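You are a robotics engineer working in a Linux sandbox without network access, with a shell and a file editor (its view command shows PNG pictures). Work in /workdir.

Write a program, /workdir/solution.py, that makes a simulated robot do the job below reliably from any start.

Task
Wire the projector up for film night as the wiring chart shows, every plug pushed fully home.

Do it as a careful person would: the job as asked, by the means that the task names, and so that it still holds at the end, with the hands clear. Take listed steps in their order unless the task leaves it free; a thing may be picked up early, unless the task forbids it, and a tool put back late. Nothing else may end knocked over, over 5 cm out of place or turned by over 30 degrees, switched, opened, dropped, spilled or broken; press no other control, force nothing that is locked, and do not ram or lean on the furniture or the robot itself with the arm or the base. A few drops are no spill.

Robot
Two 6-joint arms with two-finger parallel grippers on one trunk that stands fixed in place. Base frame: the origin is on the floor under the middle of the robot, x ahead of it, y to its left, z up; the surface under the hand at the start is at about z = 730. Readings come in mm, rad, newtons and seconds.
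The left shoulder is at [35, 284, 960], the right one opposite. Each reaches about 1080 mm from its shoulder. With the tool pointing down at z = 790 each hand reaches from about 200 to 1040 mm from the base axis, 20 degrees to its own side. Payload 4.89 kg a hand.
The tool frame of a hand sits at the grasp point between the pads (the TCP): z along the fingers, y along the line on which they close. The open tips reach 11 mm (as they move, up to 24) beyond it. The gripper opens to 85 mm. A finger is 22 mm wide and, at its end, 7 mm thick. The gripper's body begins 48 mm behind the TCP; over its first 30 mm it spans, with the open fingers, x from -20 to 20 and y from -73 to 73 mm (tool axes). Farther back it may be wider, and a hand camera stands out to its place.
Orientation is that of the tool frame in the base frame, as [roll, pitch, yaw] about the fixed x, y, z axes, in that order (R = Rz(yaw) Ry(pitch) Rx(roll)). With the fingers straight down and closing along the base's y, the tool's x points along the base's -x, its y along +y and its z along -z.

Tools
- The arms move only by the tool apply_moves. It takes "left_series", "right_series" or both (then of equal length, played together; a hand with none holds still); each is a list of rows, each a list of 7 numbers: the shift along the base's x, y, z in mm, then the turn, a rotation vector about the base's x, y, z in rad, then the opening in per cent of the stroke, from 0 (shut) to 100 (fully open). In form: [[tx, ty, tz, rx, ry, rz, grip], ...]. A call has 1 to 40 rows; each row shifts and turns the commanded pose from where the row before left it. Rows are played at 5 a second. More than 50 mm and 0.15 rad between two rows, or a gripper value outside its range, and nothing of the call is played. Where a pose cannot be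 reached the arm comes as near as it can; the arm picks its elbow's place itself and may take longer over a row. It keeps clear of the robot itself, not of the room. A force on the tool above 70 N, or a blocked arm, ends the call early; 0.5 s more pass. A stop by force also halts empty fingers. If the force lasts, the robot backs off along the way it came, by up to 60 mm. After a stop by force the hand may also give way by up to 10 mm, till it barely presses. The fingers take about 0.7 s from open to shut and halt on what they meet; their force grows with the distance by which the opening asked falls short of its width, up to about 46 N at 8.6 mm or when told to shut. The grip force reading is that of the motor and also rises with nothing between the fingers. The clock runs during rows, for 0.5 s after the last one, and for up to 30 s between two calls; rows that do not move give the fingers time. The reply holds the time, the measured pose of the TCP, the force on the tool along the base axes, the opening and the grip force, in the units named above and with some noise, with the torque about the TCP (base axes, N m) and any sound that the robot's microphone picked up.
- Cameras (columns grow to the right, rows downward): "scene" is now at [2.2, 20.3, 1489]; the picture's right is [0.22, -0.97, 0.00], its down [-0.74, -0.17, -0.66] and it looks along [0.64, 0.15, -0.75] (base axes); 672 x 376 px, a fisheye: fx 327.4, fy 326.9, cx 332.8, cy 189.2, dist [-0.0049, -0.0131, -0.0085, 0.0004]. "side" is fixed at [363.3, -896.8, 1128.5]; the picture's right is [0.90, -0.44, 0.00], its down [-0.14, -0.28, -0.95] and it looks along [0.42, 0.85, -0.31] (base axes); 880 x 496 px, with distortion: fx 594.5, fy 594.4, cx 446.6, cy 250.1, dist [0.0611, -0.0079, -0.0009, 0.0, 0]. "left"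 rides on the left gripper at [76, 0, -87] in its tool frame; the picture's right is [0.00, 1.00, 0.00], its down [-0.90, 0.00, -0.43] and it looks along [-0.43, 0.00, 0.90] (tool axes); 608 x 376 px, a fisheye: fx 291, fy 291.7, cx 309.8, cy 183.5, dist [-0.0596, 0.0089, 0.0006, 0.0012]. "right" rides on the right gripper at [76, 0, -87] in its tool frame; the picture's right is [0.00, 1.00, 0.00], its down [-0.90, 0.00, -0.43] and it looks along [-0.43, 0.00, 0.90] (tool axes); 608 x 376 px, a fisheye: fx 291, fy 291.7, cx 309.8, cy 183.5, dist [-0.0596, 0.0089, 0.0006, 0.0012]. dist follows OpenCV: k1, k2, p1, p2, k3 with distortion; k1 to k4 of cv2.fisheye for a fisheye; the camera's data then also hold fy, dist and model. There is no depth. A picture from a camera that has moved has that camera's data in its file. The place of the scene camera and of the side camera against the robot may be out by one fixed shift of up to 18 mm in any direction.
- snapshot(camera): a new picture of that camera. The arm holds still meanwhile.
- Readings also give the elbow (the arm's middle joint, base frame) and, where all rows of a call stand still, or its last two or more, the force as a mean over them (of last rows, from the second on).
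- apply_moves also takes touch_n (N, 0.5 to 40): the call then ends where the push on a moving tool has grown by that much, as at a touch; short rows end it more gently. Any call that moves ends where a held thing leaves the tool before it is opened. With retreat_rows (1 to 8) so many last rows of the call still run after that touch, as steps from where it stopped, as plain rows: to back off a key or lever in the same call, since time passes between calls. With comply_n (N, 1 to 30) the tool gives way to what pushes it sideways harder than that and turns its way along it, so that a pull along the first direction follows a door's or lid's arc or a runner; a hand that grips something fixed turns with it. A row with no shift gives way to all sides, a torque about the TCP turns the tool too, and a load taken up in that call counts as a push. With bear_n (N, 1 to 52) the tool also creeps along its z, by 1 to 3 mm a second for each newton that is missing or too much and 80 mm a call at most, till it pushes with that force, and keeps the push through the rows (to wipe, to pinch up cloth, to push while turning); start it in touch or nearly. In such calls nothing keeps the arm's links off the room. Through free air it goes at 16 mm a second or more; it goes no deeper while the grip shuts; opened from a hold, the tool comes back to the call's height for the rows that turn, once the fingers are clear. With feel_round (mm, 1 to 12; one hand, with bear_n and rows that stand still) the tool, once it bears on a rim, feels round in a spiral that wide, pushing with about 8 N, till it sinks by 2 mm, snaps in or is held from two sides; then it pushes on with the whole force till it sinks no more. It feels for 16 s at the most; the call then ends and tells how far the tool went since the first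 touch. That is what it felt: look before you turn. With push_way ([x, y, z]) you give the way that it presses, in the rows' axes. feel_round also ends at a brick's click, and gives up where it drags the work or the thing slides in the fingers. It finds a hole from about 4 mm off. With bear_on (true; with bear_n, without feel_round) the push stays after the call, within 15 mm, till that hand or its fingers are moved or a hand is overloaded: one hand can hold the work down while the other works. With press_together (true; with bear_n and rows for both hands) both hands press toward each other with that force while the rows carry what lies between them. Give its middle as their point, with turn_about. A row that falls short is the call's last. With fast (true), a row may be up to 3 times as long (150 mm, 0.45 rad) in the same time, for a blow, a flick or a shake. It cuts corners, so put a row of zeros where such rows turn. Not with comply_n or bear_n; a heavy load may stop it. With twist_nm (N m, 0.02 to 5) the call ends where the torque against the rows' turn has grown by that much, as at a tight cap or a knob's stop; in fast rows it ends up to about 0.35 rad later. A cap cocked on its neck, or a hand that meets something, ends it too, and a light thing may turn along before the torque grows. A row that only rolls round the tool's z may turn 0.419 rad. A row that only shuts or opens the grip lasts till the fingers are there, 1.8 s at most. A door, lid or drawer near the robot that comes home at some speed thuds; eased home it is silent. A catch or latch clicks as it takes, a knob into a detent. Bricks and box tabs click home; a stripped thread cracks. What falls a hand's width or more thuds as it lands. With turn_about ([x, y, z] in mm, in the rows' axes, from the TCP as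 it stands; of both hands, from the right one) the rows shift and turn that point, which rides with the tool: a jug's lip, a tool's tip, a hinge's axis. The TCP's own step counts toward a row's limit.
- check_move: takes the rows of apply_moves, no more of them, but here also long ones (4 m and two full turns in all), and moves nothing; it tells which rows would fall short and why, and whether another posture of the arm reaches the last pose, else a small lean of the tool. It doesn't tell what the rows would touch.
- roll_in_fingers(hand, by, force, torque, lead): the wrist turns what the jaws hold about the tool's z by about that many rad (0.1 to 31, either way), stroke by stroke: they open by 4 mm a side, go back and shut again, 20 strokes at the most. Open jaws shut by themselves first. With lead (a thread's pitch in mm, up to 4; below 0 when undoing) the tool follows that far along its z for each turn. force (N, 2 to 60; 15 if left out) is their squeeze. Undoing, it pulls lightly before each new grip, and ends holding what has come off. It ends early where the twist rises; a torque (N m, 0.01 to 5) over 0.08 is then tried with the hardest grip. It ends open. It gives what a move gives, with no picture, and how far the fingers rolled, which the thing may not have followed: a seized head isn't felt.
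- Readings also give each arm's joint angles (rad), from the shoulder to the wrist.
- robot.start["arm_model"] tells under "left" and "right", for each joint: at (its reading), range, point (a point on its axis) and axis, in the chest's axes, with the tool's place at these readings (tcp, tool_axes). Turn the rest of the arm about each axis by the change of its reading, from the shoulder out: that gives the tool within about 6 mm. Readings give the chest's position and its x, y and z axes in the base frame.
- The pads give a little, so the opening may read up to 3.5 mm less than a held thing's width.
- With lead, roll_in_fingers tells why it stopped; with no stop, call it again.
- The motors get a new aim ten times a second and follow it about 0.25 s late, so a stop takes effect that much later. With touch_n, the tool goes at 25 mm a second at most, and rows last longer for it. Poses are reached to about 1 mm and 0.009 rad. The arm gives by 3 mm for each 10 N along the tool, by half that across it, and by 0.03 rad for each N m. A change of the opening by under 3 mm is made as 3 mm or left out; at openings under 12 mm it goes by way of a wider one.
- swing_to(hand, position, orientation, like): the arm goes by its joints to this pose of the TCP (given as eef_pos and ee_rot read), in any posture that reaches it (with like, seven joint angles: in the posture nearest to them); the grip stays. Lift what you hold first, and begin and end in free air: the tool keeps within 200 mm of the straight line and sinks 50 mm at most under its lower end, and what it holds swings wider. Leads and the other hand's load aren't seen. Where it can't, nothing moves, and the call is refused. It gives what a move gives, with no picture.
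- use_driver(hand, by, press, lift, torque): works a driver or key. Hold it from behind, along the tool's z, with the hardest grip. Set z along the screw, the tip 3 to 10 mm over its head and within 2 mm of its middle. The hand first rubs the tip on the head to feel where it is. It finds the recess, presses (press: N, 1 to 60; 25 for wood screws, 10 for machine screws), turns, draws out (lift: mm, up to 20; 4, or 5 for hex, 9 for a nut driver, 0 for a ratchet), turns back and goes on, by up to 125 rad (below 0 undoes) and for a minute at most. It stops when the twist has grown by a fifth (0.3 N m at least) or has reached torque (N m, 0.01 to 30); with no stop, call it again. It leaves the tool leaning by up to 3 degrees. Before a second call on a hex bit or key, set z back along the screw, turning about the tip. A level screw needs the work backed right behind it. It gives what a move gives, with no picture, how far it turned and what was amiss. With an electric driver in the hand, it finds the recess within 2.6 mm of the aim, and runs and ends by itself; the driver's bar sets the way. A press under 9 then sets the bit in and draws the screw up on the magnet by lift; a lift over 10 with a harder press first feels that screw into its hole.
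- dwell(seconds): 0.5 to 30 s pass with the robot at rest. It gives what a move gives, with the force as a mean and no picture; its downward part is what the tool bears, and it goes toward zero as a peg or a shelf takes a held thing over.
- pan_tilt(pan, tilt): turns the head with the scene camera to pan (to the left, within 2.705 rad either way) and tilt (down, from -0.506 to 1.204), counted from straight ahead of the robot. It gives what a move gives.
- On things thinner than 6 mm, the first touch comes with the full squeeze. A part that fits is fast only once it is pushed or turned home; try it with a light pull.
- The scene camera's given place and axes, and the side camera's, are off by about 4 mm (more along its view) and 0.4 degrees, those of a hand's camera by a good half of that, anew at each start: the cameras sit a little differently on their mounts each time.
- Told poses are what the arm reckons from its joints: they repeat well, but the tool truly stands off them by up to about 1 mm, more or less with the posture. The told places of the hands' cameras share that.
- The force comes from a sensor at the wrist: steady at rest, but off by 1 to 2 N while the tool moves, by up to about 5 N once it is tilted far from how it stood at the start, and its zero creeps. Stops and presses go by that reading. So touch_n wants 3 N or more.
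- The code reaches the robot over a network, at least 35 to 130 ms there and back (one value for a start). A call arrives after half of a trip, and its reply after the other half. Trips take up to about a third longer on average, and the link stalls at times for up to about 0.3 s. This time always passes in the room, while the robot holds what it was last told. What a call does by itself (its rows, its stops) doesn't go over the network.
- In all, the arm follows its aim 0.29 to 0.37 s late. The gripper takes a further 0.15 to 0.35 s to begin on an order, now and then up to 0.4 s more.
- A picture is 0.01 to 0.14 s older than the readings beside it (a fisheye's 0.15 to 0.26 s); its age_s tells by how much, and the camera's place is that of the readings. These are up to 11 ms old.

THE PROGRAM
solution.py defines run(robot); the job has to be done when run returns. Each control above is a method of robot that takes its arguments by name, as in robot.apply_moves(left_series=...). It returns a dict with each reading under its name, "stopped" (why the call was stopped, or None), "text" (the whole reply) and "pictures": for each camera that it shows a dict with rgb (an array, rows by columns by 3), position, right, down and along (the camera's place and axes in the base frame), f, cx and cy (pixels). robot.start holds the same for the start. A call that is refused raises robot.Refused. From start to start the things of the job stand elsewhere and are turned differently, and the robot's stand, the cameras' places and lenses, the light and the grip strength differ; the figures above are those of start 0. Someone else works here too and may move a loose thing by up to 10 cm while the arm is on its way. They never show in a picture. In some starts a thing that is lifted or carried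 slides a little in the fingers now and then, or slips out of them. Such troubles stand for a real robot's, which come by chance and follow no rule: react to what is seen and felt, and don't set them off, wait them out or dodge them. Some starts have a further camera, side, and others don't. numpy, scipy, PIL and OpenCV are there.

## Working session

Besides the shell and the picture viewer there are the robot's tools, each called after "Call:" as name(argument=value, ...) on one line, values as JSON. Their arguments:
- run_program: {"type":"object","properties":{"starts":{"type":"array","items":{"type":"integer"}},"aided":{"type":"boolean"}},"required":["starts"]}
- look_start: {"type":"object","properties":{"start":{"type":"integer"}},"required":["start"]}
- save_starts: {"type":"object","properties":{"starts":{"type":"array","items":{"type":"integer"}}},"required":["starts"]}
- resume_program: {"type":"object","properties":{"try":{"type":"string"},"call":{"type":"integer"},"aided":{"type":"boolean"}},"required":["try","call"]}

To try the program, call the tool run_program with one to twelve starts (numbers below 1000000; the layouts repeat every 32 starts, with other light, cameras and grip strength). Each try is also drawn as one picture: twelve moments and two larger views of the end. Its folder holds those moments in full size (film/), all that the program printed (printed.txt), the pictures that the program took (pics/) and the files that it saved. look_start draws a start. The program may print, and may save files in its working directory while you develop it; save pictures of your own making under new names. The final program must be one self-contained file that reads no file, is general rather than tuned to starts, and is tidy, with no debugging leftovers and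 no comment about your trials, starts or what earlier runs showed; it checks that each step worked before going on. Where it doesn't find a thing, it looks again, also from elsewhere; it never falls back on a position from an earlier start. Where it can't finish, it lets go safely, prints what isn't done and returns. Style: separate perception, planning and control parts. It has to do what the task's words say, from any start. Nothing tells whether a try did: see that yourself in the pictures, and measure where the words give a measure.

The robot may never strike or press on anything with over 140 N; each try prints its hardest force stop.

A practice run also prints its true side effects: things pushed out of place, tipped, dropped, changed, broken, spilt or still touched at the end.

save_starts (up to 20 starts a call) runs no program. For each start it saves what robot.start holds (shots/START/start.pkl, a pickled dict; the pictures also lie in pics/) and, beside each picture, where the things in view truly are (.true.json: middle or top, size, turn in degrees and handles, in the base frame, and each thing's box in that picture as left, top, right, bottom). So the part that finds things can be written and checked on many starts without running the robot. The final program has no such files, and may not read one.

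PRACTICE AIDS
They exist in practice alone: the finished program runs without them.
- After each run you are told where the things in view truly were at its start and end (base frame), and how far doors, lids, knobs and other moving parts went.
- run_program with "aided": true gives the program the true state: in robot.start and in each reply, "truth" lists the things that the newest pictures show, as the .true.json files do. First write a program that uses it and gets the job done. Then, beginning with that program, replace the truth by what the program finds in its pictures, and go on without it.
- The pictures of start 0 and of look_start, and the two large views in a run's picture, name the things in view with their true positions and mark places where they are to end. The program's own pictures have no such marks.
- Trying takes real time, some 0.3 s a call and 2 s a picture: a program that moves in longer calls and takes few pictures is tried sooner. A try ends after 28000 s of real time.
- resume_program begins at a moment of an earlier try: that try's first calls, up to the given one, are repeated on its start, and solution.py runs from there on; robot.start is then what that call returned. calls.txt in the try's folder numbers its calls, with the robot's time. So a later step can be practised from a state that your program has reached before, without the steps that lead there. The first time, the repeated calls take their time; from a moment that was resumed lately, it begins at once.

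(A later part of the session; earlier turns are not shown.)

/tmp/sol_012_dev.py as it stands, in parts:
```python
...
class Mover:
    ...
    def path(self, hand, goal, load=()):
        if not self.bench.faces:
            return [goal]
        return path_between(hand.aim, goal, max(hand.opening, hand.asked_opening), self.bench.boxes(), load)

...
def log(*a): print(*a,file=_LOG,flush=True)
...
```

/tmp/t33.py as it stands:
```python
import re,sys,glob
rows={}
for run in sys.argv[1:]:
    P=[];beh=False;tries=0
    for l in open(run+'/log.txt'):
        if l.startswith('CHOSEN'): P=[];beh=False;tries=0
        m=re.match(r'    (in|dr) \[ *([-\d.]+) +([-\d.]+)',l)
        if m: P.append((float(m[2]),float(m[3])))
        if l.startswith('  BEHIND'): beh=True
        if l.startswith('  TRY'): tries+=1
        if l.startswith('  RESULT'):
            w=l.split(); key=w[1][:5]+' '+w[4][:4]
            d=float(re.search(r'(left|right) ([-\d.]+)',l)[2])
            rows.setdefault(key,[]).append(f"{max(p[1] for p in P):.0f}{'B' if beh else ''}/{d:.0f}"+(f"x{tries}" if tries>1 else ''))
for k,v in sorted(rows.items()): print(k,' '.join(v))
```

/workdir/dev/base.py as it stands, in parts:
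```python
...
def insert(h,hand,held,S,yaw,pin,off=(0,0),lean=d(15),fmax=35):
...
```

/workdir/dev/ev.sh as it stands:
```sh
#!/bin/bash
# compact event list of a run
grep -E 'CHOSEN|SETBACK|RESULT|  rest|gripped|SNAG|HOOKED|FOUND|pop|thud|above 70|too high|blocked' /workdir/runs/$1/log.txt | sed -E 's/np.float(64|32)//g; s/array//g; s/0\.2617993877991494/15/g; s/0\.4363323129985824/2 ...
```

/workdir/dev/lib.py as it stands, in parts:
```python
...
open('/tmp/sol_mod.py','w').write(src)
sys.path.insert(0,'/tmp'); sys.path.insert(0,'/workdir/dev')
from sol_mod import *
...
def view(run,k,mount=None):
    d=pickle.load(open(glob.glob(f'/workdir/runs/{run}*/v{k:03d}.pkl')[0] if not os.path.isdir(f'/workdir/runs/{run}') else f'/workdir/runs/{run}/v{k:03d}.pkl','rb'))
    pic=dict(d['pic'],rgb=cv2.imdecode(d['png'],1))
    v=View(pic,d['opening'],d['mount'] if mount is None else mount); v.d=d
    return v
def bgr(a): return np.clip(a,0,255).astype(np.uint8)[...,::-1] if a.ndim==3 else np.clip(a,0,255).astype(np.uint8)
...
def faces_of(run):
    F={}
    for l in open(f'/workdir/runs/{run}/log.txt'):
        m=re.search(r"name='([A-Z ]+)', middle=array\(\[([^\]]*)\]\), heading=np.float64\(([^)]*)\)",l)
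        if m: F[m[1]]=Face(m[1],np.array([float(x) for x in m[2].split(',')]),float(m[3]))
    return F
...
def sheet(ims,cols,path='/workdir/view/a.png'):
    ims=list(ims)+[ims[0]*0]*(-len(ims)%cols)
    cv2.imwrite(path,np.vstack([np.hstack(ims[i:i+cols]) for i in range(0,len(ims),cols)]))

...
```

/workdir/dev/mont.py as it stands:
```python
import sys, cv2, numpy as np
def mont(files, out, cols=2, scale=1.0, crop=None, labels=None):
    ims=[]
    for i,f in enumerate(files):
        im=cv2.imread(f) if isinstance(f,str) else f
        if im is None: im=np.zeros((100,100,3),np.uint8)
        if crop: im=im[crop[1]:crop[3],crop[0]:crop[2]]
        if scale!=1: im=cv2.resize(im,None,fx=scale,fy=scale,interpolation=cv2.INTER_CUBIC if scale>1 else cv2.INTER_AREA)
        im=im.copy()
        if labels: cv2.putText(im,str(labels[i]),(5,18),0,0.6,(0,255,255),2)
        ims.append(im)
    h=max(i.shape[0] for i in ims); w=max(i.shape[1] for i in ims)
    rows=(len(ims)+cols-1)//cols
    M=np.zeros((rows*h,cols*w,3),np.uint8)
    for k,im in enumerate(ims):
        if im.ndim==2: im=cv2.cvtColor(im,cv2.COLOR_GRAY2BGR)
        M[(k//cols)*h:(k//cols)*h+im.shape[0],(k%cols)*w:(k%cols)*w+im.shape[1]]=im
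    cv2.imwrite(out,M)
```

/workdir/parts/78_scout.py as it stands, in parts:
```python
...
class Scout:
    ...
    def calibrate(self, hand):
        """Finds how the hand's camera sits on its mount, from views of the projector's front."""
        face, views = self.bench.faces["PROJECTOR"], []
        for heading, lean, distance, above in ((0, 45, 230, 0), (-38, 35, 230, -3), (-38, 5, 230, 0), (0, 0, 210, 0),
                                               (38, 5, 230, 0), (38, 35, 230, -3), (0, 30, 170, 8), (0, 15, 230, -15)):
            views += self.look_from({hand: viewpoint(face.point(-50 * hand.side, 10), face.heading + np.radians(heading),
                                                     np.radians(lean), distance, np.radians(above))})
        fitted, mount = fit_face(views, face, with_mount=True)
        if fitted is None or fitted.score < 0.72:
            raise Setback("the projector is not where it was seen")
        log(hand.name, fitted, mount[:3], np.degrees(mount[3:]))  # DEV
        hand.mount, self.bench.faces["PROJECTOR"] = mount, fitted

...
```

Call:
run_program(starts=[49,50,51,52,54,55,56,57,58,59,60,62], aided=true)

```text
start 49: the program ran to its end; ended at 1065 s after 561 calls; force stops 0; side effects: none; picture: runs/013_start49/film.png
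truly, at the start (base frame, mm): red lead middle [830.0, 19.0, 733.0]; red plug middle [813.0, 223.0, 736.0], turned 5.0 degrees; red plug middle [847.0, -185.0, 736.0], turned -176.0 degrees; green lead middle [822.0, -117.0, 734.0]; green plug middle [849.0, 153.0, 735.0], turned -7.0 degrees; green plug middle [786.0, -386.0, 735.0], turned 173.0 degrees; black lead middle [740.0, -128.0, 733.0]; black plug middle [733.0, 116.0, 736.0], turned 1.0 degrees; black plug middle [743.0, -373.0, 736.0], turned -179.0 degrees; blue lead middle [639.0, -256.0, 733.0]; blue plug middle [646.0, -50.0, 737.0], turned -2.0 degrees; blue plug middle [629.0, -463.0, 737.0], turned 178.0 degrees; loudspeaker middle [948.0, 270.0, 806.0], turned -81.0 degrees
truly, at the end (base frame, mm): red lead middle [758.0, 42.0, 760.0]; red plug middle [865.0, 105.0, 782.0], turned -90.0 degrees; red plug middle [864.0, -21.0, 781.0], turned -88.0 degrees; green lead middle [744.0, 82.0, 755.0]; green plug middle [855.0, 257.0, 782.0], turned -81.0 degrees; green plug middle [866.0, -78.0, 782.0], turned -90.0 degrees; black lead middle [751.0, -324.0, 755.0]; black plug middle [865.0, -198.0, 782.0], turned -90.0 degrees; black plug middle [864.0, -447.0, 782.0], turned -90.0 degrees; blue lead middle [766.0, -401.0, 762.0]; blue plug middle [866.0, -299.0, 782.0], turned -89.0 degrees; blue plug middle [866.0, -503.0, 782.0], turned -90.0 degrees
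Done: every plug has snapped home and is seen in its socket.
15 steps

start 50: the program ran to its end; ended at 1160 s after 608 calls; force stops 0; side effects: none; picture: runs/013_start50/film.png
truly, at the start (base frame, mm): red lead middle [780.0, 72.0, 733.0]; red plug middle [756.0, 275.0, 736.0], turned 7.0 degrees; red plug middle [786.0, -133.0, 736.0], turned 179.0 degrees; green lead middle [653.0, -102.0, 733.0]; green plug middle [672.0, 170.0, 735.0], turned -5.0 degrees; green plug middle [629.0, -372.0, 735.0], turned 175.0 degrees; black lead middle [798.0, -180.0, 733.0]; black plug middle [841.0, 61.0, 736.0], turned -11.0 degrees; black plug middle [751.0, -420.0, 736.0], turned 169.0 degrees; blue lead middle [668.0, -317.0, 733.0]; blue plug middle [670.0, -111.0, 737.0], turned -1.0 degrees; blue plug middle [662.0, -524.0, 737.0], turned 179.0 degrees
truly, at the end (base frame, mm): red lead middle [743.0, 41.0, 760.0]; red plug middle [864.0, 105.0, 782.0], turned -91.0 degrees; red plug middle [832.0, -32.0, 781.0], turned -84.0 degrees; green lead middle [712.0, 68.0, 754.0]; green plug middle [816.0, 244.0, 782.0], turned -82.0 degrees; green plug middle [840.0, -89.0, 782.0], turned -86.0 degrees; black lead middle [742.0, -321.0, 753.0]; black plug middle [846.0, -209.0, 781.0], turned -87.0 degrees; black plug middle [863.0, -446.0, 781.0], turned -91.0 degrees; blue lead middle [766.0, -401.0, 761.0]; blue plug middle [866.0, -299.0, 782.0], turned -90.0 degrees; blue plug middle [865.0, -503.0, 782.0], turned -91.0 degrees
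Done: every plug has snapped home and is seen in its socket.
12 steps

start 51: the program ran to its end; ended at 1288 s after 650 calls; force stops 0; side effects: none; picture: runs/013_start51/film.png
truly, at the start (base frame, mm): red lead middle [813.0, 77.0, 733.0]; red plug middle [792.0, 280.0, 736.0], turned 7.0 degrees; red plug middle [796.0, -124.0, 740.0], turned 166.0 degrees; green lead middle [773.0, 9.0, 733.0]; green plug middle [739.0, 279.0, 735.0], turned 7.0 degrees; green plug middle [803.0, -261.0, 735.0], turned -173.0 degrees; black lead middle [842.0, -192.0, 733.0]; black plug middle [842.0, 52.0, 736.0], turned 0.0 degrees; black plug middle [839.0, -437.0, 736.0], turned 180.0 degrees; blue lead middle [671.0, -27.0, 733.0]; blue plug middle [624.0, 174.0, 737.0], turned 13.0 degrees; blue plug middle [715.0, -228.0, 737.0], turned -167.0 degrees
truly, at the end (base frame, mm): red lead middle [758.0, 137.0, 759.0]; red plug middle [865.0, 205.0, 782.0], turned -91.0 degrees; red plug middle [865.0, 80.0, 782.0], turned -89.0 degrees; green lead middle [766.0, 124.0, 751.0]; green plug middle [846.0, 313.0, 782.0], turned -64.0 degrees; green plug middle [868.0, 22.0, 783.0], turned -90.0 degrees; black lead middle [752.0, -221.0, 753.0]; black plug middle [865.0, -98.0, 782.0], turned -90.0 degrees; black plug middle [864.0, -347.0, 781.0], turned -91.0 degrees; blue lead middle [767.0, -301.0, 759.0]; blue plug middle [866.0, -199.0, 782.0], turned -90.0 degrees; blue plug middle [866.0, -403.0, 782.0], turned -91.0 degrees
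Done: every plug has snapped home and is seen in its socket.
16 steps

start 52: the program ran to its end; ended at 944 s after 496 calls; force stops 0; side effects: none; picture: runs/013_start52/film.png
truly, at the start (base frame, mm): red lead middle [770.0, 167.0, 733.0]; red plug middle [728.0, 368.0, 736.0], turned 11.0 degrees; red plug middle [808.0, -34.0, 736.0], turned -169.0 degrees; green lead middle [705.0, 173.0, 733.0]; green plug middle [705.0, 445.0, 735.0], turned 0.0 degrees; green plug middle [700.0, -99.0, 735.0], turned 180.0 degrees; black lead middle [787.0, -212.0, 733.0]; black plug middle [767.0, 32.0, 736.0], turned 4.0 degrees; black plug middle [804.0, -455.0, 736.0], turned -176.0 degrees; blue lead middle [652.0, -239.0, 733.0]; blue plug middle [656.0, -32.0, 737.0], turned -2.0 degrees; blue plug middle [644.0, -445.0, 737.0], turned 178.0 degrees
truly, at the end (base frame, mm): red lead middle [742.0, 151.0, 760.0]; red plug middle [864.0, 205.0, 782.0], turned -91.0 degrees; red plug middle [828.0, 78.0, 782.0], turned -82.0 degrees; green lead middle [729.0, 187.0, 755.0]; green plug middle [847.0, 353.0, 782.0], turned -98.0 degrees; green plug middle [836.0, 21.0, 782.0], turned -83.0 degrees; black lead middle [742.0, -232.0, 754.0]; black plug middle [849.0, -99.0, 781.0], turned -83.0 degrees; black plug middle [864.0, -347.0, 781.0], turned -91.0 degrees; blue lead middle [765.0, -301.0, 762.0]; blue plug middle [866.0, -199.0, 782.0], turned -90.0 degrees; blue plug middle [865.0, -403.0, 782.0], turned -91.0 degrees
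Done: every plug has snapped home and is seen in its socket.
10 steps

start 54: the program ran to its end; ended at 1086 s after 576 calls; force stops 0; side effects: none; picture: runs/013_start54/film.png
truly, at the start (base frame, mm): red lead middle [789.0, 13.0, 733.0]; red plug middle [762.0, 216.0, 736.0], turned 7.0 degrees; red plug middle [812.0, -190.0, 736.0], turned -173.0 degrees; green lead middle [725.0, -40.0, 733.0]; green plug middle [717.0, 232.0, 735.0], turned 3.0 degrees; green plug middle [733.0, -311.0, 735.0], turned -179.0 degrees; black lead middle [789.0, -185.0, 733.0]; black plug middle [780.0, 58.0, 738.0], turned -8.0 degrees; black plug middle [828.0, -426.0, 736.0], turned -169.0 degrees; blue lead middle [722.0, -228.0, 734.0]; blue plug middle [738.0, -23.0, 737.0], turned -9.0 degrees; blue plug middle [711.0, -435.0, 737.0], turned 178.0 degrees
truly, at the end (base frame, mm): red lead middle [748.0, 98.0, 759.0]; red plug middle [864.0, 155.0, 782.0], turned -91.0 degrees; red plug middle [845.0, 31.0, 781.0], turned -88.0 degrees; green lead middle [738.0, 136.0, 755.0]; green plug middle [859.0, 301.0, 782.0], turned -93.0 degrees; green plug middle [850.0, -28.0, 782.0], turned -87.0 degrees; black lead middle [744.0, -274.0, 752.0]; black plug middle [850.0, -147.0, 781.0], turned -90.0 degrees; black plug middle [863.0, -398.0, 781.0], turned -88.0 degrees; blue lead middle [767.0, -350.0, 760.0]; blue plug middle [866.0, -249.0, 782.0], turned -89.0 degrees; blue plug middle [866.0, -453.0, 782.0], turned -90.0 degrees
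Done: every plug has snapped home and is seen in its socket.
12 steps

start 55: the program ran to its end; ended at 1283 s after 663 calls; force stops 0; side effects: none; picture: runs/013_start55/film.png
truly, at the start (base frame, mm): red lead middle [749.0, 95.0, 733.0]; red plug middle [766.0, 299.0, 736.0], turned -5.0 degrees; red plug middle [728.0, -109.0, 736.0], turned 175.0 degrees; green lead middle [802.0, -13.0, 733.0]; green plug middle [822.0, 258.0, 735.0], turned -5.0 degrees; green plug middle [777.0, -284.0, 735.0], turned 175.0 degrees; black lead middle [882.0, -5.0, 733.0]; black plug middle [875.0, 239.0, 736.0], turned 1.0 degrees; black plug middle [885.0, -250.0, 736.0], turned -179.0 degrees; blue lead middle [709.0, -148.0, 733.0]; blue plug middle [713.0, 58.0, 737.0], turned -2.0 degrees; blue plug middle [701.0, -355.0, 737.0], turned 178.0 degrees; loudspeaker middle [982.0, 354.0, 806.0], turned -90.0 degrees
truly, at the end (base frame, mm): red lead middle [806.0, 148.0, 758.0]; red plug middle [914.0, 205.0, 782.0], turned -90.0 degrees; red plug middle [913.0, 86.0, 782.0], turned -95.0 degrees; green lead middle [785.0, 196.0, 755.0]; green plug middle [902.0, 355.0, 782.0], turned -90.0 degrees; green plug middle [907.0, 29.0, 782.0], turned -97.0 degrees; black lead middle [792.0, -221.0, 755.0]; black plug middle [892.0, -90.0, 782.0], turned -96.0 degrees; black plug middle [914.0, -347.0, 781.0], turned -90.0 degrees; blue lead middle [816.0, -301.0, 762.0]; blue plug middle [915.0, -199.0, 782.0], turned -89.0 degrees; blue plug middle [916.0, -403.0, 782.0], turned -91.0 degrees
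Done: every plug has snapped home and is seen in its socket.
16 steps

start 56: the program ran to its end; ended at 1978 s after 1067 calls; force stops 0; side effects: none; picture: runs/013_start56/film.png
truly, at the start (base frame, mm): red lead middle [796.0, 100.0, 733.0]; red plug middle [786.0, 305.0, 736.0], turned 2.0 degrees; red plug middle [802.0, -105.0, 736.0], turned -178.0 degrees; green lead middle [683.0, 87.0, 734.0]; green plug middle [734.0, 354.0, 735.0], turned -12.0 degrees; green plug middle [619.0, -176.0, 735.0], turned 165.0 degrees; black lead middle [791.0, -128.0, 733.0]; black plug middle [736.0, 110.0, 736.0], turned 13.0 degrees; black plug middle [842.0, -367.0, 736.0], turned -167.0 degrees; blue lead middle [656.0, -67.0, 733.0]; blue plug middle [623.0, 135.0, 737.0], turned 2.0 degrees; blue plug middle [689.0, -269.0, 737.0], turned -179.0 degrees
truly, at the end (base frame, mm): red lead middle [755.0, 94.0, 761.0]; red plug middle [863.0, 154.0, 781.0], turned -90.0 degrees; red plug middle [862.0, 38.0, 781.0], turned -89.0 degrees; green lead middle [737.0, 123.0, 754.0]; green plug middle [853.0, 283.0, 782.0], turned -90.0 degrees; green plug middle [867.0, -21.0, 782.0], turned -90.0 degrees; black lead middle [752.0, -271.0, 754.0]; black plug middle [864.0, -142.0, 781.0], turned -88.0 degrees; black plug middle [864.0, -397.0, 782.0], turned -90.0 degrees; blue lead middle [766.0, -349.0, 760.0]; blue plug middle [866.0, -249.0, 782.0], turned -90.0 degrees; blue plug middle [865.0, -453.0, 782.0], turned -90.0 degrees
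Not done:
  red lead into PROJECTOR POWER
  the plug is not where it was seen
33 steps

start 57: the program ran to its end; ended at 1395 s after 729 calls; force stops 1, the hardest at 70 N; side effects: none; picture: runs/013_start57/film.png
truly, at the start (base frame, mm): red lead middle [863.0, 173.0, 733.0]; red plug middle [847.0, 377.0, 736.0], turned 4.0 degrees; red plug middle [874.0, -32.0, 736.0], turned -176.0 degrees; green lead middle [840.0, 26.0, 733.0]; green plug middle [804.0, 295.0, 735.0], turned 7.0 degrees; green plug middle [872.0, -244.0, 735.0], turned -173.0 degrees; black lead middle [784.0, -46.0, 733.0]; black plug middle [778.0, 199.0, 736.0], turned 1.0 degrees; black plug middle [787.0, -290.0, 736.0], turned -179.0 degrees; blue lead middle [675.0, -61.0, 733.0]; blue plug middle [676.0, 145.0, 737.0], turned -1.0 degrees; blue plug middle [670.0, -268.0, 737.0], turned 179.0 degrees
truly, at the end (base frame, mm): red lead middle [813.0, 140.0, 756.0]; red plug middle [914.0, 205.0, 781.0], turned 89.0 degrees; red plug middle [915.0, 72.0, 781.0], turned 91.0 degrees; green lead middle [778.0, 176.0, 751.0]; green plug middle [860.0, 355.0, 782.0], turned -91.0 degrees; green plug middle [918.0, 14.0, 782.0], turned -90.0 degrees; black lead middle [798.0, -228.0, 754.0]; black plug middle [914.0, -107.0, 781.0], turned -88.0 degrees; black plug middle [913.0, -346.0, 781.0], turned -92.0 degrees; blue lead middle [816.0, -300.0, 762.0]; blue plug middle [916.0, -199.0, 782.0], turned -90.0 degrees; blue plug middle [916.0, -403.0, 782.0], turned -91.0 degrees
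Done: every plug has snapped home and is seen in its socket.
14 steps

start 58: the program ran to its end; ended at 1675 s after 889 calls; force stops 0; side effects: none; picture: runs/013_start58/film.png
truly, at the start (base frame, mm): red lead middle [761.0, 56.0, 735.0]; red plug middle [719.0, 256.0, 736.0], turned 7.0 degrees; red plug middle [791.0, -145.0, 736.0], turned 178.0 degrees; green lead middle [695.0, -119.0, 733.0]; green plug middle [686.0, 153.0, 735.0], turned 2.0 degrees; green plug middle [701.0, -391.0, 735.0], turned -178.0 degrees; black lead middle [774.0, -116.0, 733.0]; black plug middle [764.0, 126.0, 736.0], turned 13.0 degrees; black plug middle [772.0, -360.0, 736.0], turned -178.0 degrees; blue lead middle [665.0, -324.0, 733.0]; blue plug middle [640.0, -119.0, 737.0], turned 7.0 degrees; blue plug middle [687.0, -529.0, 737.0], turned -173.0 degrees
truly, at the end (base frame, mm): red lead middle [758.0, 46.0, 760.0]; red plug middle [865.0, 105.0, 782.0], turned -91.0 degrees; red plug middle [865.0, -19.0, 781.0], turned -89.0 degrees; green lead middle [739.0, 88.0, 755.0]; green plug middle [838.0, 255.0, 782.0], turned -98.0 degrees; green plug middle [867.0, -77.0, 782.0], turned -89.0 degrees; black lead middle [752.0, -314.0, 755.0]; black plug middle [865.0, -196.0, 781.0], turned -90.0 degrees; black plug middle [863.0, -448.0, 781.0], turned -89.0 degrees; blue lead middle [769.0, -407.0, 760.0]; blue plug middle [866.0, -300.0, 781.0], turned -88.0 degrees; blue plug middle [866.0, -502.0, 782.0], turned -92.0 degrees
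The blue plug has come out of MODEM LAN.
Not done:
  blue lead into MODEM LAN
  the lead is caught
23 steps

start 59: the program ran to its end; ended at 1063 s after 554 calls; force stops 0; side effects: none; picture: runs/013_start59/film.png
truly, at the start (base frame, mm): red lead middle [750.0, 113.0, 733.0]; red plug middle [753.0, 317.0, 736.0], turned 4.0 degrees; red plug middle [724.0, -90.0, 736.0], turned 173.0 degrees; green lead middle [686.0, -106.0, 733.0]; green plug middle [678.0, 166.0, 735.0], turned 1.0 degrees; green plug middle [689.0, -378.0, 735.0], turned -179.0 degrees; black lead middle [780.0, -163.0, 734.0]; black plug middle [640.0, 25.0, 736.0], turned 57.0 degrees; black plug middle [846.0, -395.0, 736.0], turned -168.0 degrees; blue lead middle [640.0, -235.0, 733.0]; blue plug middle [631.0, -28.0, 737.0], turned 2.0 degrees; blue plug middle [644.0, -441.0, 737.0], turned -178.0 degrees; loudspeaker middle [919.0, 288.0, 806.0], turned -78.0 degrees
truly, at the end (base frame, mm): red lead middle [752.0, 103.0, 760.0]; red plug middle [864.0, 155.0, 782.0], turned -90.0 degrees; red plug middle [854.0, 35.0, 782.0], turned -93.0 degrees; green lead middle [722.0, 120.0, 754.0]; green plug middle [844.0, 273.0, 782.0], turned -78.0 degrees; green plug middle [852.0, -23.0, 782.0], turned -94.0 degrees; black lead middle [743.0, -271.0, 754.0]; black plug middle [843.0, -142.0, 782.0], turned -94.0 degrees; black plug middle [864.0, -396.0, 782.0], turned -91.0 degrees; blue lead middle [766.0, -351.0, 760.0]; blue plug middle [865.0, -249.0, 782.0], turned -89.0 degrees; blue plug middle [866.0, -453.0, 782.0], turned -90.0 degrees
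Done: every plug has snapped home and is seen in its socket.
12 steps

start 60: the program ran to its end; ended at 1168 s after 558 calls; force stops 0; side effects: none; picture: runs/013_start60/film.png
truly, at the start (base frame, mm): red lead middle [747.0, -12.0, 733.0]; red plug middle [676.0, 179.0, 736.0], turned 19.0 degrees; red plug middle [811.0, -206.0, 736.0], turned -166.0 degrees; green lead middle [720.0, 119.0, 734.0]; green plug middle [709.0, 382.0, 736.0], turned -4.0 degrees; green plug middle [843.0, -98.0, 736.0], turned -122.0 degrees; black lead middle [762.0, -215.0, 734.0]; black plug middle [777.0, 28.0, 736.0], turned -2.0 degrees; black plug middle [743.0, -459.0, 736.0], turned 177.0 degrees; blue lead middle [668.0, -239.0, 733.0]; blue plug middle [650.0, -33.0, 737.0], turned -2.0 degrees; blue plug middle [698.0, -443.0, 737.0], turned -174.0 degrees; loudspeaker middle [923.0, 282.0, 806.0], turned -92.0 degrees
truly, at the end (base frame, mm): red lead middle [772.0, 62.0, 757.0]; red plug middle [864.0, 154.0, 782.0], turned 91.0 degrees; red plug middle [864.0, 30.0, 782.0], turned 92.0 degrees; green lead middle [727.0, 123.0, 754.0]; green plug middle [829.0, 285.0, 782.0], turned -92.0 degrees; green plug middle [867.0, -28.0, 782.0], turned -90.0 degrees; black lead middle [752.0, -273.0, 754.0]; black plug middle [865.0, -148.0, 783.0], turned -90.0 degrees; black plug middle [864.0, -397.0, 781.0], turned -91.0 degrees; blue lead middle [766.0, -351.0, 761.0]; blue plug middle [866.0, -249.0, 782.0], turned -90.0 degrees; blue plug middle [866.0, -453.0, 782.0], turned -90.0 degrees
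Done: every plug has snapped home and is seen in its socket.
13 steps

start 62: the program ran to its end; ended at 1196 s after 600 calls; force stops 0; side effects: none; picture: runs/013_start62/film.png
truly, at the start (base frame, mm): red lead middle [870.0, 170.0, 733.0]; red plug middle [863.0, 375.0, 736.0], turned 2.0 degrees; red plug middle [874.0, -34.0, 736.0], turned -178.0 degrees; green lead middle [825.0, 95.0, 733.0]; green plug middle [809.0, 366.0, 735.0], turned 3.0 degrees; green plug middle [837.0, -177.0, 735.0], turned -177.0 degrees; black lead middle [890.0, 23.0, 733.0]; black plug middle [896.0, 267.0, 736.0], turned -2.0 degrees; black plug middle [881.0, -222.0, 736.0], turned 178.0 degrees; blue lead middle [752.0, -194.0, 733.0]; blue plug middle [775.0, 12.0, 737.0], turned -7.0 degrees; blue plug middle [725.0, -398.0, 737.0], turned 173.0 degrees
truly, at the end (base frame, mm): red lead middle [794.0, 195.0, 761.0]; red plug middle [914.0, 255.0, 782.0], turned -91.0 degrees; red plug middle [884.0, 119.0, 782.0], turned -85.0 degrees; green lead middle [784.0, 226.0, 755.0]; green plug middle [910.0, 390.0, 782.0], turned -91.0 degrees; green plug middle [890.0, 62.0, 782.0], turned -86.0 degrees; black lead middle [789.0, -180.0, 755.0]; black plug middle [895.0, -58.0, 781.0], turned -87.0 degrees; black plug middle [914.0, -297.0, 782.0], turned -90.0 degrees; blue lead middle [818.0, -251.0, 757.0]; blue plug middle [916.0, -149.0, 782.0], turned -89.0 degrees; blue plug middle [915.0, -353.0, 782.0], turned -90.0 degrees
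Done: every plug has snapped home and is seen in its socket.
16 steps
```

```bash
cd /workdir; for r in runs/013_*; do echo "${r:9}: $(grep -hE 'SETBACK|SNAG|HOOKED|pop|thud|HIDDEN|above 70|blocked|left the tool' $r/log.txt | sed -E 's/^#[0-9]+ t[0-9.]+ //; s/ +SETBACK/ S/' | cut -c1-45 | uniq -c | tr -s ' ' | tr '\n' ';' | cut -c1-420)"; done; python /tmp/t33.py runs/013_*; dev/ev.sh 013_start56 70 | head -16
```

```text
start49:  1 S the plug is not where it was seen; 1 CHOSEN green lead into LOUDSPEAKER AUDIO [857;
start50: 
start51: 
start52: 
start54: 
start55:  1 S the plug is not where it was seen; 1 CHOSEN black lead into MEDIA PLAYER VIDEO [ 9;
start56:  1 SNAG [813.9 38.7 810.1] [-0.3 -2.3 -4.2]; 1 S2 the lead is caught; 1 S the plug does not snap home; 1 CHOSEN red lead into PROJECTOR POWER [864.15 ; 1 SNAG [703.1 66.7 761.1] [ 4.7 -1.6 1.8]; 1 S the lead is caught; 1 S the plug is not where it was seen; 1 CHOSEN red lead into PROJECTOR POWER [864.96 ; 1 SNAG [685. 77.3 763. ] [ 3.5 -1.8 0.8]; 1 S the lead is caught; 1 CHOSEN red lead into PROJECTOR POWER [865.19 
start57:  2 S the plug does not snap home;
start58:  1 S the plug does not snap home; 1 S the plug is not where it was seen; 1 CHOSEN black lead into PROJECTOR VIDEO 2 [718; 1 S the plug is not where it was seen; 1 CHOSEN blue lead into MODEM LAN [ 869.52 -263; 1 SNAG [ 698.1 -428.3 791.9] [ 5.8 -1.9 0.3; 1 S the lead is caught; 1 CHOSEN blue lead into MODEM LAN [ 865.93 -299; 1 S the fingers closed on nothing; 1 CHOSEN blue lead into MODEM LAN [ 869.45 -298; 1 SNAG [
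start59:  1 SNAG [ 660.3 -185.2 781.9] [-0.3 0.1 -1.2; 1 S the lead is caught;
start60: 
start62:  1 S the plug is not where it was seen; 1 S something is in the fingers' way;
black MEDI 22/10 13/8 12/10 15/10 15/10 20/11 12/13 16/8 11/8 12/12 12/9 20/11
black PROJ 19/12 26B/31 12/10 13/10 27B/26 13/10x2 13/20 27B/20 16/11 14/14 24B/14 20/11
blue MEDI 15/16 16/13 11/17 14/15 18/15 19/16 15/14 16/15 17/15 13/17 10/14 10/14
blue MODE 18/12 25B/17 58B/21 11/13 22/14 21/11x2 19/14 20/13 20/16 14/14 33B/18 18/14
green LOUD 16/16 15/16 16/14 18/27 14/15 21/32 31B/47 12/17 15/17 16/33 15/14 15/18
green PROJ 10/13 12/13 22/15 14/13 16/22 13/14 25B/23 24B/16 21/22 19/15 17/14 10/13
red POWE 12/12 21/12 20/13 19/12 17/11 16/13 15/12 18/12 11/11 19/9 11/12 16/10
red PROJ 12/7 15/11 11/9 15/11 10/8 22/21 16/12 12/8 13/9 10/10 11/10
FOUND 
 black MEDIA PLAYER VIDEO [ 846. -367] gripped 3.1 rest [ 767 -276 756] -55 
 black MEDIA PLAYER VIDEO [ 817. -333] gripped 20.7 OK 
 red POWER SUPPLY POWER [788 306] gripped 11.9 rest [780 266 756] -11 
 red POWER SUPPLY POWER [787 285] gripped 11.9 OK 
 green LOUDSPEAKER AUDIO [734 354] gripped 10.9 OK FOUND 
 blue MEDIA PLAYER LAN [ 691 -268] gripped 3.7 rest [ 768 -179 754] -85 
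 blue MEDIA PLAYER LAN [ 776 -229] gripped 16.0 OK 
 red PROJECTOR POWER [792 -61] gripped 11.6 SNAG [813 38 810] [-0 -2 -4] SETBACK2 the lead is caught SETBACK the plug does not snap home 
 red PROJECTOR POWER [864 -3] HIDDEN gripped 2.0 rest [648 104 754] -25 SNAG [703 66 761] [ 4 -1 1] SETBACK the lead is caught 
 red PROJECTOR POWER [692. 110] SETBACK the plug is not where it was seen 
 red PROJECTOR POWER [864 30] HIDDEN gripped 2.7 rest [611 133 754] -40 SNAG [685. 77 763] [ 3 -1 0] SETBACK the lead is caught 
 red PROJECTOR POWER [865 -7] HIDDEN gripped 2.4 rest [647 37 756] 28 SNAG [694 65 761] [ 4 -2 0] SETBACK the lead is caught 
 blue MODEM LAN [ 691. -139] gripped 3.7 rest [ 685 -304 754] 104 
 blue MODEM LAN [ 692. -195] gripped 16.0 OK 
 red PROJECTOR POWER [867 -9] HIDDEN gripped 2.7 rest [615 33 756] 9 SNAG [678 69 763] [ 4 -1 1] SETBACK the lead is caught 
```

```bash
cd /workdir; cat > dev/ins.py <<'E'
"""ins.py RUN [every]: the insertions that ended in a setback"""
import re,sys
run=sys.argv[1]; n=int(sys.argv[2]) if len(sys.argv)>2 else 3
blk=[]
for l in open(f'/workdir/runs/{run}/log.txt'):
    if l.startswith('CHOSEN'): blk=[]
    blk.append(l)
    if l.startswith('  SETBACK ') and any(b.startswith('  TRY') for b in blk):
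        print(blk[0].strip()); out=[];k=0
        for b in blk:
            m=re.match(r'    (in|dr) \[ *([-\d.]+) +([-\d.]+) *\] \[ *([-\d.]+) +([-\d.]+) *\](.*?)(\S+)? (True|False)',b)
            if m:
                k+=1
                if k%n==0: out.append(f"{float(m[2]):.1f}:{float(m[3]):.0f}({float(m[4]):.0f},{float(m[5]):.0f})"+(f"w{m[7]}" if m[1]=='dr' else ''))
            elif ' snap ' in b and 'view' in b: out.append('v'+b.split()[-1])
            elif b.startswith(('  TRY','  BEHIND','  SETBACK','  SNAG','  socket','  gripped','  close')): out.append('\n '+re.sub(r'np.float\d\d|array| +',' ',b.strip())[:130])
            elif 'heard' in b or 'stopped' in b and 'touch' not in b: out.append('<'+b[b.rfind('['):][:70].strip()+'>')
        print(' '.join(out))
E
for s in 56 57 58; do python dev/ins.py 013_start$s; done; grep -E "FOUND|shown|come out" runs/013_start58/log.txt | grep "MODEM LAN" | cut -c1-120 | head -8
```

```text
CHOSEN red lead into PROJECTOR POWER [792.25 -61.08]
v84 
 close [( ([791.5 , -59.58]), -54,  (1.0), 44)] [('TRUE',  ([791., -60., 736.]), -55, 90)] 
 gripped 11.6 [ 0.24 -0.42 0.87] v85 v86 v87 
 socket ( ([855.87, -61.92, 781.39]),  ([ 0.01, -0.7 , -0.8 ]),  (4.7), 0.95) v88 
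 TRY red left (0, 0) -2.9:-0(-1,0) -0.3:1(-2,0) 1.4:6(-5,0) 2.8:10(-4,1)w11.9 4.6:16(-2,2)w11.6 8.4:15(0,1)w11.6 12.4:15(2,1)w11.9 18.2:11(2,0)w11.6 21.1:12(2,1)w11.6 25.4:10(2,-2)w11.6 28.2:12(3,0)w11.6 31.9:11(3,-0)w11.6 35.9:12(4,1)w11.9 39.7:11(3,-1)w11.9 40.7:20(2,1)w11.9 
 BEHIND 5.4 [ 0.4 0.7 -0.3] v89 41.3:3(0,-0)w5.1 42.4:11(3,4)w3.7 43.7:20(2,4)w4.1 45.1:26(2,5)w4.1 45.8:32(2,4)w4.1 47.0:39(1,6)w4.1 48.1:48(0,8)w4.1 48.2:56(-1,9)w4.1 <['heard: snap', 'stopped in row 9 (left hand): the force on the tool c> 
 SNAG [813.9 38.7 810.1] [-0.3 -2.3 -4.2] v90 
 SETBACK2 the lead is caught v91 
 SETBACK the plug does not snap home
CHOSEN green lead into PROJECTOR AUDIO [831.75 -67.29]
v101 
 close [( ([832.35, -66.89]), -70,  (0.98), 39)] [('TRUE',  ([832.32, -68.12, 736. ]), -70, 90)] 
 gripped 10.8 [ 0.62 -0.63 0.07] v102 v103 v104 
 socket ( ([915.69, -11.02, 782.05]),  ([-1.81, 0.5 , -0.23]),  (-0.8), 0.94) v105 
 TRY green left (0, 0) -2.9:0(0,-0) -0.2:0(-0,-0) 1.7:2(-3,1) 3.9:8(-2,2) 6.9:8(-2,1)w10.8 8.1:15(1,3)w10.8 11.5:17(2,2)w10.8 15.8:14(2,0)w10.8 18.8:14(3,0)w10.8 20.1:23(1,2)w10.8 
 BEHIND 5.6 [ 0.1 -0.7 0. ] v106 22.1:6(-0,1)w5.6 22.1:20(2,2)w5.6 <['stops so far: 1, the hardest at 70 N', 'stopped in row 3 (left hand)> v107 
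 SETBACK the plug does not snap home
CHOSEN green lead into PROJECTOR AUDIO [804.75 -35.46]
v117 
 close [( ([804.5 , -37.16]), -70,  (0.99), 40)] [('TRUE',  ([805.32, -37.12, 737. ]), -70, 85)] 
 gripped 10.8 [-0.83 -0.37 0.57] v118 v119 v120 
 socket ( ([925.77, -10.5 , 781.52]),  ([-0.44, -0.93, -1.54]),  (-2.5), 0.94) v121 
 TRY green right (0, 0) -3.0:0(-0,0) 0.0:0(-0,-0) 2.5:0(-0,2) 4.4:6(-2,3) 7.1:6(-0,2)w10.8 7.6:17(-2,3)w10.8 7.7:25(-2,1)w10.8 
 BEHIND 0.0 [ 0.3 -0.2 0.3] v122 
 BEHIND 6.5 [ 0.3 -0.7 0.1] v123 9.5:13(-1,2)w6.5 9.6:21(-1,3)w6.5 9.7:31(0,4)w6.5 12.4:36(-6,5)w6.5 14.9:41(-6,6)w6.8 17.8:43(-2,4)w7.2 20.0:46(-1,5)w7.6 20.4:56(-3,6)w7.6 v124 
 SETBACK the plug does not snap home
CHOSEN black lead into PROJECTOR VIDEO 2 [717.   -27.48]
v78 
 close [( ([719. , -27.58]), 90,  (0.85), 36)] [('TRUE',  ([716.97, -28.5 , 736. ]), 94, 90)] 
 gripped 21.2 [0.5 0.29 0.57] v79 v80 v81 
 socket ( ([ 861.14, -102.06, 782.74]),  ([-2.42, 1.26, 1.04]),  (-2.0), 0.95) v82 
 TRY black right (0, 0) -2.9:-0(-0,-0) -0.1:-0(-0,-1) 2.9:0(-0,-0) 4.6:6(-0,0) 5.7:11(-2,2) 7.7:16(-1,1)w20.8 11.1:16(-3,-0)w20.8 15.0:15(-4,0)w20.8 20.4:10(-3,-1)w20.8 23.5:11(-4,-0)w20.8 27.8:11(-3,-2)w20.8 27.9:22(-1,1)w20.8 
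 BEHIND 2.8 [-0.3 0. 0.5] v83 29.3:5(-0,1)w2.8 30.6:11(0,1)w3.2 32.2:17(-0,0)w3.2 33.7:24(1,3)w2.8 33.9:32(-1,3)w2.8 33.9:45(-2,4)w2.8 34.0:53(0,3)w2.8 v84 
 SETBACK the plug does not snap home
  shown blue lead into MODEM LAN [0.5151073336601257, None, 0.9655311703681946]
  shown blue lead into MODEM LAN [0.5432010293006897, None, 0.9922480583190918]
  shown blue lead into MODEM LAN [0.36722081899642944, None, 0.999598503112793]
  shown blue lead into MODEM LAN [0.3609159588813782, None, 0.9997872114181519]
  shown blue lead into MODEM LAN [0.37412208318710327, None, None]
```

```bash
cd /workdir; c() { sed -E 's/np.float64//g; s/ +/ /g; s/False//' | cut -c1-${1:-170}; }; awk '/view 106/{f=1} f{print} /view 107/{exit}' runs/013_start57/log.txt | tail -12 | c 250; cat > /tmp/t39.py <<'E'
import sys; sys.path.insert(0,'/workdir/dev')
from lib import *
ims=[]
for a in sys.argv[1:]:
    run,_,sel=a.partition(':')
    for k in sel.split(','):
        v=view(run,int(k)); im=bgr(v.rgb)[::-1,::-1][40:220,198:398]
        im=cv2.resize(im,None,fx=2,fy=2,interpolation=cv2.INTER_CUBIC); cv2.putText(im,run[4:]+' '+k,(3,350),0,0.45,(0,255,255),1); ims.append(im)
        print(run,k,v.d['place'],[(t['name'][:5],t['centre'],t['yaw'],t['tilt']) for t in v.d['truth'] if t['name']=='projector' or t['name'].endswith('plug') and np.linalg.norm(np.array(t['centre'])-v.d['place'])<(50 if v.d['place'][2]<830 else 150) and t['centre'][2]>760])
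sheet(ims,3)
E
python /tmp/t39.py 013_start56:89,90 013_start57:106,122,123 013_start58:83
```

```text
#541 t1028.1 l n3 [869.7, 20.6, 800.5] h-1.0 l14.3 F [-21.6, 4.6, 3.1] w 5.6 
 dr [22.22 21.83] [2.4 3. ] -0.053 [0.11 0.23 0.04] -0.8 5.6 
#542 t1029.5 l n3 [870.8, 20.9, 801.7] h-1.0 l14.5 F [-1.4, 1.8, 3.2] w 3.2 ['stops so far: 1, the hardest at 70 N', 'stopped in row 3 (left hand): the force on the tool passed its limit at 70 N (the readings are from after the ']
#543 t1030.9 l n3 [870.5, 20.9, 801.5] h-1.0 l14.5 F [-1.1, 2.1, 3.1] w 3.2 ['stops so far: 1, the hardest at 70 N']
#544 t1032.3 l n18 [862.8, 19.6, 801.2] h-1.1 l14.0 F [-10.1, 1.8, 2.6] w 3.6 {'touch_n': 12.0} ['stops so far: 1, the hardest at 70 N', 'stopped in row 4 (left hand): the force on the tool changed by as much as was asked; the commanded pose now li']
#545 t1034.0 l n5 [865.8, 20.4, 813.5] h-1.1 l14.3 F [-0.9, 1.3, -0.1] w 2.9 {'touch_n': 8.0} ['stops so far: 1, the hardest at 70 N']
#546 t1040.2 l n27 [831.2, -59.4, 813.5] h-69.9 l15.0 F [0.1, 1.2, 0.1] w 2.9 {'touch_n': 8.0} ['stops so far: 1, the hardest at 70 N']
#547 t1042.7 l n9 [831.2, -59.5, 770.7] h-69.9 l15.0 F [0.1, 0.6, 0.1] w 3.2 {'touch_n': 5} ['stops so far: 1, the hardest at 70 N']
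#548 t1044.9 l n7 [830.6, -59.2, 757.2] h-69.9 l15.1 F [0.2, 0.0, 1.3] w 3.6 {'touch_n': 4} ['stops so far: 1, the hardest at 70 N']
#549 t1046.8 l n3 [830.7, -59.2, 757.4] h-69.9 l15.1 F [-0.1, 0.2, 0.7] w 20.0 ['stops so far: 1, the hardest at 70 N']
#550 t1054.4 l n34 [827.1, -50.7, 920.8] h-69.9 l15.1 F [0.1, 1.0, 0.2] w 20.0 {'touch_n': 6} ['stops so far: 1, the hardest at 70 N']
#551 snap left view 107
013_start56 89 [824.   37.5 800.6] [('red p', [862.0, 39.0, 781.0], -86.0, 92), ('proje', [960.0, -55.0, 776.0], -93.0, 0)]
013_start56 90 [813.9  38.7 810.1] [('red p', [851.0, 38.0, 784.0], -98.0, 83), ('proje', [954.0, -54.0, 776.0], -90.0, 0)]
013_start57 106 [869.3  21.5 800.3] [('green', [910.0, 20.0, 782.0], -92.0, 91), ('proje', [1011.0, -16.0, 776.0], -92.0, 0)]
013_start57 122 [867.8  21.7 801.8] [('green', [907.0, 20.0, 780.0], -90.0, 94), ('proje', [1011.0, -16.0, 776.0], -92.0, 0)]
013_start57 123 [867.7  21.5 795.3] [('green', [907.0, 20.0, 780.0], -90.0, 94), ('proje', [1011.0, -16.0, 776.0], -92.0, 0)]
013_start58 83 [ 822.5 -197.5  799.5] [('black', [859.0, -199.0, 779.0], -94.0, 97), ('proje', [960.0, -108.0, 776.0], -87.0, 0)]
```

View /workdir/view/a.png

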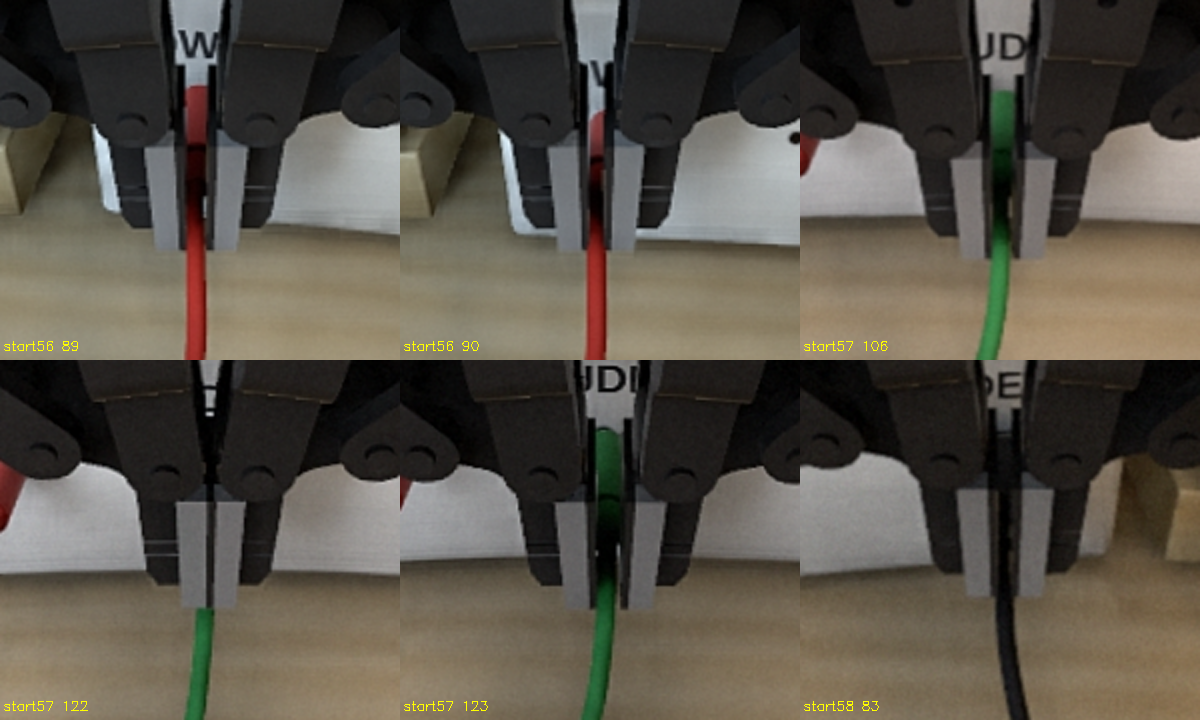

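```bash
cd /workdir; cat > /tmp/t40.py <<'E'
import re,sys,numpy as np
for run in sys.argv[1:]:
    R=[]
    for l in open(run+'/log.txt'):
        if l.startswith('CHOSEN'): R=[]; name=l.split()[1][:3]+' '+l.split()[4][:4]; beh=False; done=False
        m=re.match(r'    dr \[ *([-\d.]+) +([-\d.]+) *\] \[ *([-\d.]+) +([-\d.]+) *\] (\S+) \[ *(\S+) +(\S+) +(\S+) *\] (\S+)',l)
        if m: R.append([float(x) for x in m.groups()])
        if l.startswith('  BEHIND') and not done and R and R[-1][1]>23:
            done=True; R=np.array(R); T=R[-3:]
            print(run[9:],name,'n',len(R),'depth %.0f'%T[-1,0],'Fy %.1f Fz %.1f'%tuple(T[:,2:4].mean(0)),'Myaw',T[:,4],'Ty/F %.0f'%(1000*T[-1,6]/T[-2,1]),'head %.1f>%.1f'%(R[0,8],R[-1,8])); R=[]
E
python /tmp/t40.py runs/012_* runs/013_*; grep -h '    dr' runs/013_start5[24]/log.txt | python -c "
import sys,re,numpy as np
R=np.array([[float(x) for x in m.groups()] for l in sys.stdin for m in [re.match(r'    dr \[ *([-\d.]+) +([-\d.]+) *\] \[ *([-\d.]+) +([-\d.]+) *\] (\S+) \[ *(\S+) +(\S+) +(\S+) *\] (\S+)',l)] if m])
print(len(R),np.median(abs(np.diff(R[:,4]))),np.percentile(abs(R[:,4]),[50,75,90]))"
```

```text
start32 bla PROJ n 13 depth 16 Fy -1.9 Fz 0.7 Myaw [ 0.01  -0.026  0.018] Ty/F 0 head -1.0>-1.2
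start35 gre LOUD n 32 depth 44 Fy -2.6 Fz 0.5 Myaw [0.124 0.142 0.126] Ty/F 22 head -3.1>-2.6
start35 bla PROJ n 25 depth 30 Fy -2.4 Fz 1.5 Myaw [0.015 0.027 0.03 ] Ty/F 19 head -0.2>-0.2
start36 bla MEDI n 6 depth 5 Fy -0.7 Fz 2.5 Myaw [-0.006  0.021 -0.006] Ty/F 20 head -0.4>-0.4
start36 blu MEDI n 7 depth 10 Fy 1.0 Fz 1.6 Myaw [0.063 0.098 0.073] Ty/F 29 head -0.1>0.1
start36 gre PROJ n 33 depth 39 Fy 0.2 Fz 0.4 Myaw [-0.1   -0.134 -0.083] Ty/F 19 head 2.6>1.4
start39 blu MODE n 9 depth 9 Fy -1.1 Fz 2.4 Myaw [-0.001 -0.036 -0.029] Ty/F 16 head 0.1>0.1
start42 red POWE n 6 depth 9 Fy 1.0 Fz 3.7 Myaw [0.031 0.043 0.056] Ty/F 16 head 0.7>0.7
start43 gre LOUD n 37 depth 46 Fy -1.5 Fz 1.4 Myaw [-0.007  0.031  0.004] Ty/F 22 head 15.1>15.2
start44 gre LOUD n 33 depth 44 Fy 3.8 Fz 0.1 Myaw [-0.15  -0.232 -0.266] Ty/F 24 head 3.8>3.1
start46 bla PROJ n 30 depth 33 Fy -0.4 Fz 1.9 Myaw [0.033 0.01  0.021] Ty/F 17 head -2.9>-3.0
start47 blu MODE n 9 depth 11 Fy 0.1 Fz 2.5 Myaw [ 0.004 -0.051 -0.012] Ty/F 18 head -0.1>-0.1
start50 blu MODE n 9 depth 11 Fy -0.3 Fz 2.9 Myaw [-0.025 -0.006 -0.028] Ty/F 13 head -0.0>-0.0
start50 bla PROJ n 34 depth 40 Fy -2.7 Fz 1.5 Myaw [0.007 0.004 0.02 ] Ty/F 19 head -0.5>-0.4
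start51 blu MODE n 9 depth 9 Fy -0.4 Fz 2.5 Myaw [-0.018 -0.017 -0.016] Ty/F 18 head -0.1>-0.1
start54 bla PROJ n 27 depth 32 Fy -2.4 Fz 1.3 Myaw [-0.042 -0.002  0.005] Ty/F 17 head 1.2>1.1
start56 gre LOUD n 43 depth 55 Fy 2.7 Fz 1.7 Myaw [-0.058 -0.078 -0.061] Ty/F 23 head 2.0>1.8
start56 red PROJ n 36 depth 41 Fy 2.1 Fz 1.2 Myaw [-0.114 -0.122 -0.147] Ty/F 16 head 4.7>3.5
start56 gre PROJ n 13 depth 17 Fy 0.2 Fz 1.3 Myaw [-0.04  -0.033 -0.064] Ty/F 22 head 2.1>2.1
start57 bla PROJ n 27 depth 29 Fy -2.0 Fz 1.5 Myaw [-0.047  0.037  0.049] Ty/F 25 head -3.0>-3.3
start57 gre PROJ n 18 depth 20 Fy 1.9 Fz 1.6 Myaw [-0.041 -0.043 -0.01 ] Ty/F 14 head -0.8>-0.8
start57 gre PROJ n 7 depth 8 Fy -1.5 Fz 2.6 Myaw [-0.048 -0.052 -0.027] Ty/F 11 head -2.5>-2.5
start57 gre PROJ n 9 depth 10 Fy 1.0 Fz 1.0 Myaw [-0.011 -0.004 -0.012] Ty/F 11 head 0.0>0.0
start58 bla PROJ n 22 depth 28 Fy -2.1 Fz 0.7 Myaw [-0.058 -0.022 -0.079] Ty/F 18 head -2.0>-2.1
start60 blu MODE n 8 depth 11 Fy -0.9 Fz 2.7 Myaw [-0.016  0.03   0.026] Ty/F 17 head 0.0>0.0
start60 bla PROJ n 7 depth 8 Fy -1.1 Fz 3.0 Myaw [ 0.025  0.016 -0.016] Ty/F 19 head -0.4>-0.4
141 0.012 [0.025 0.038 0.053]
```

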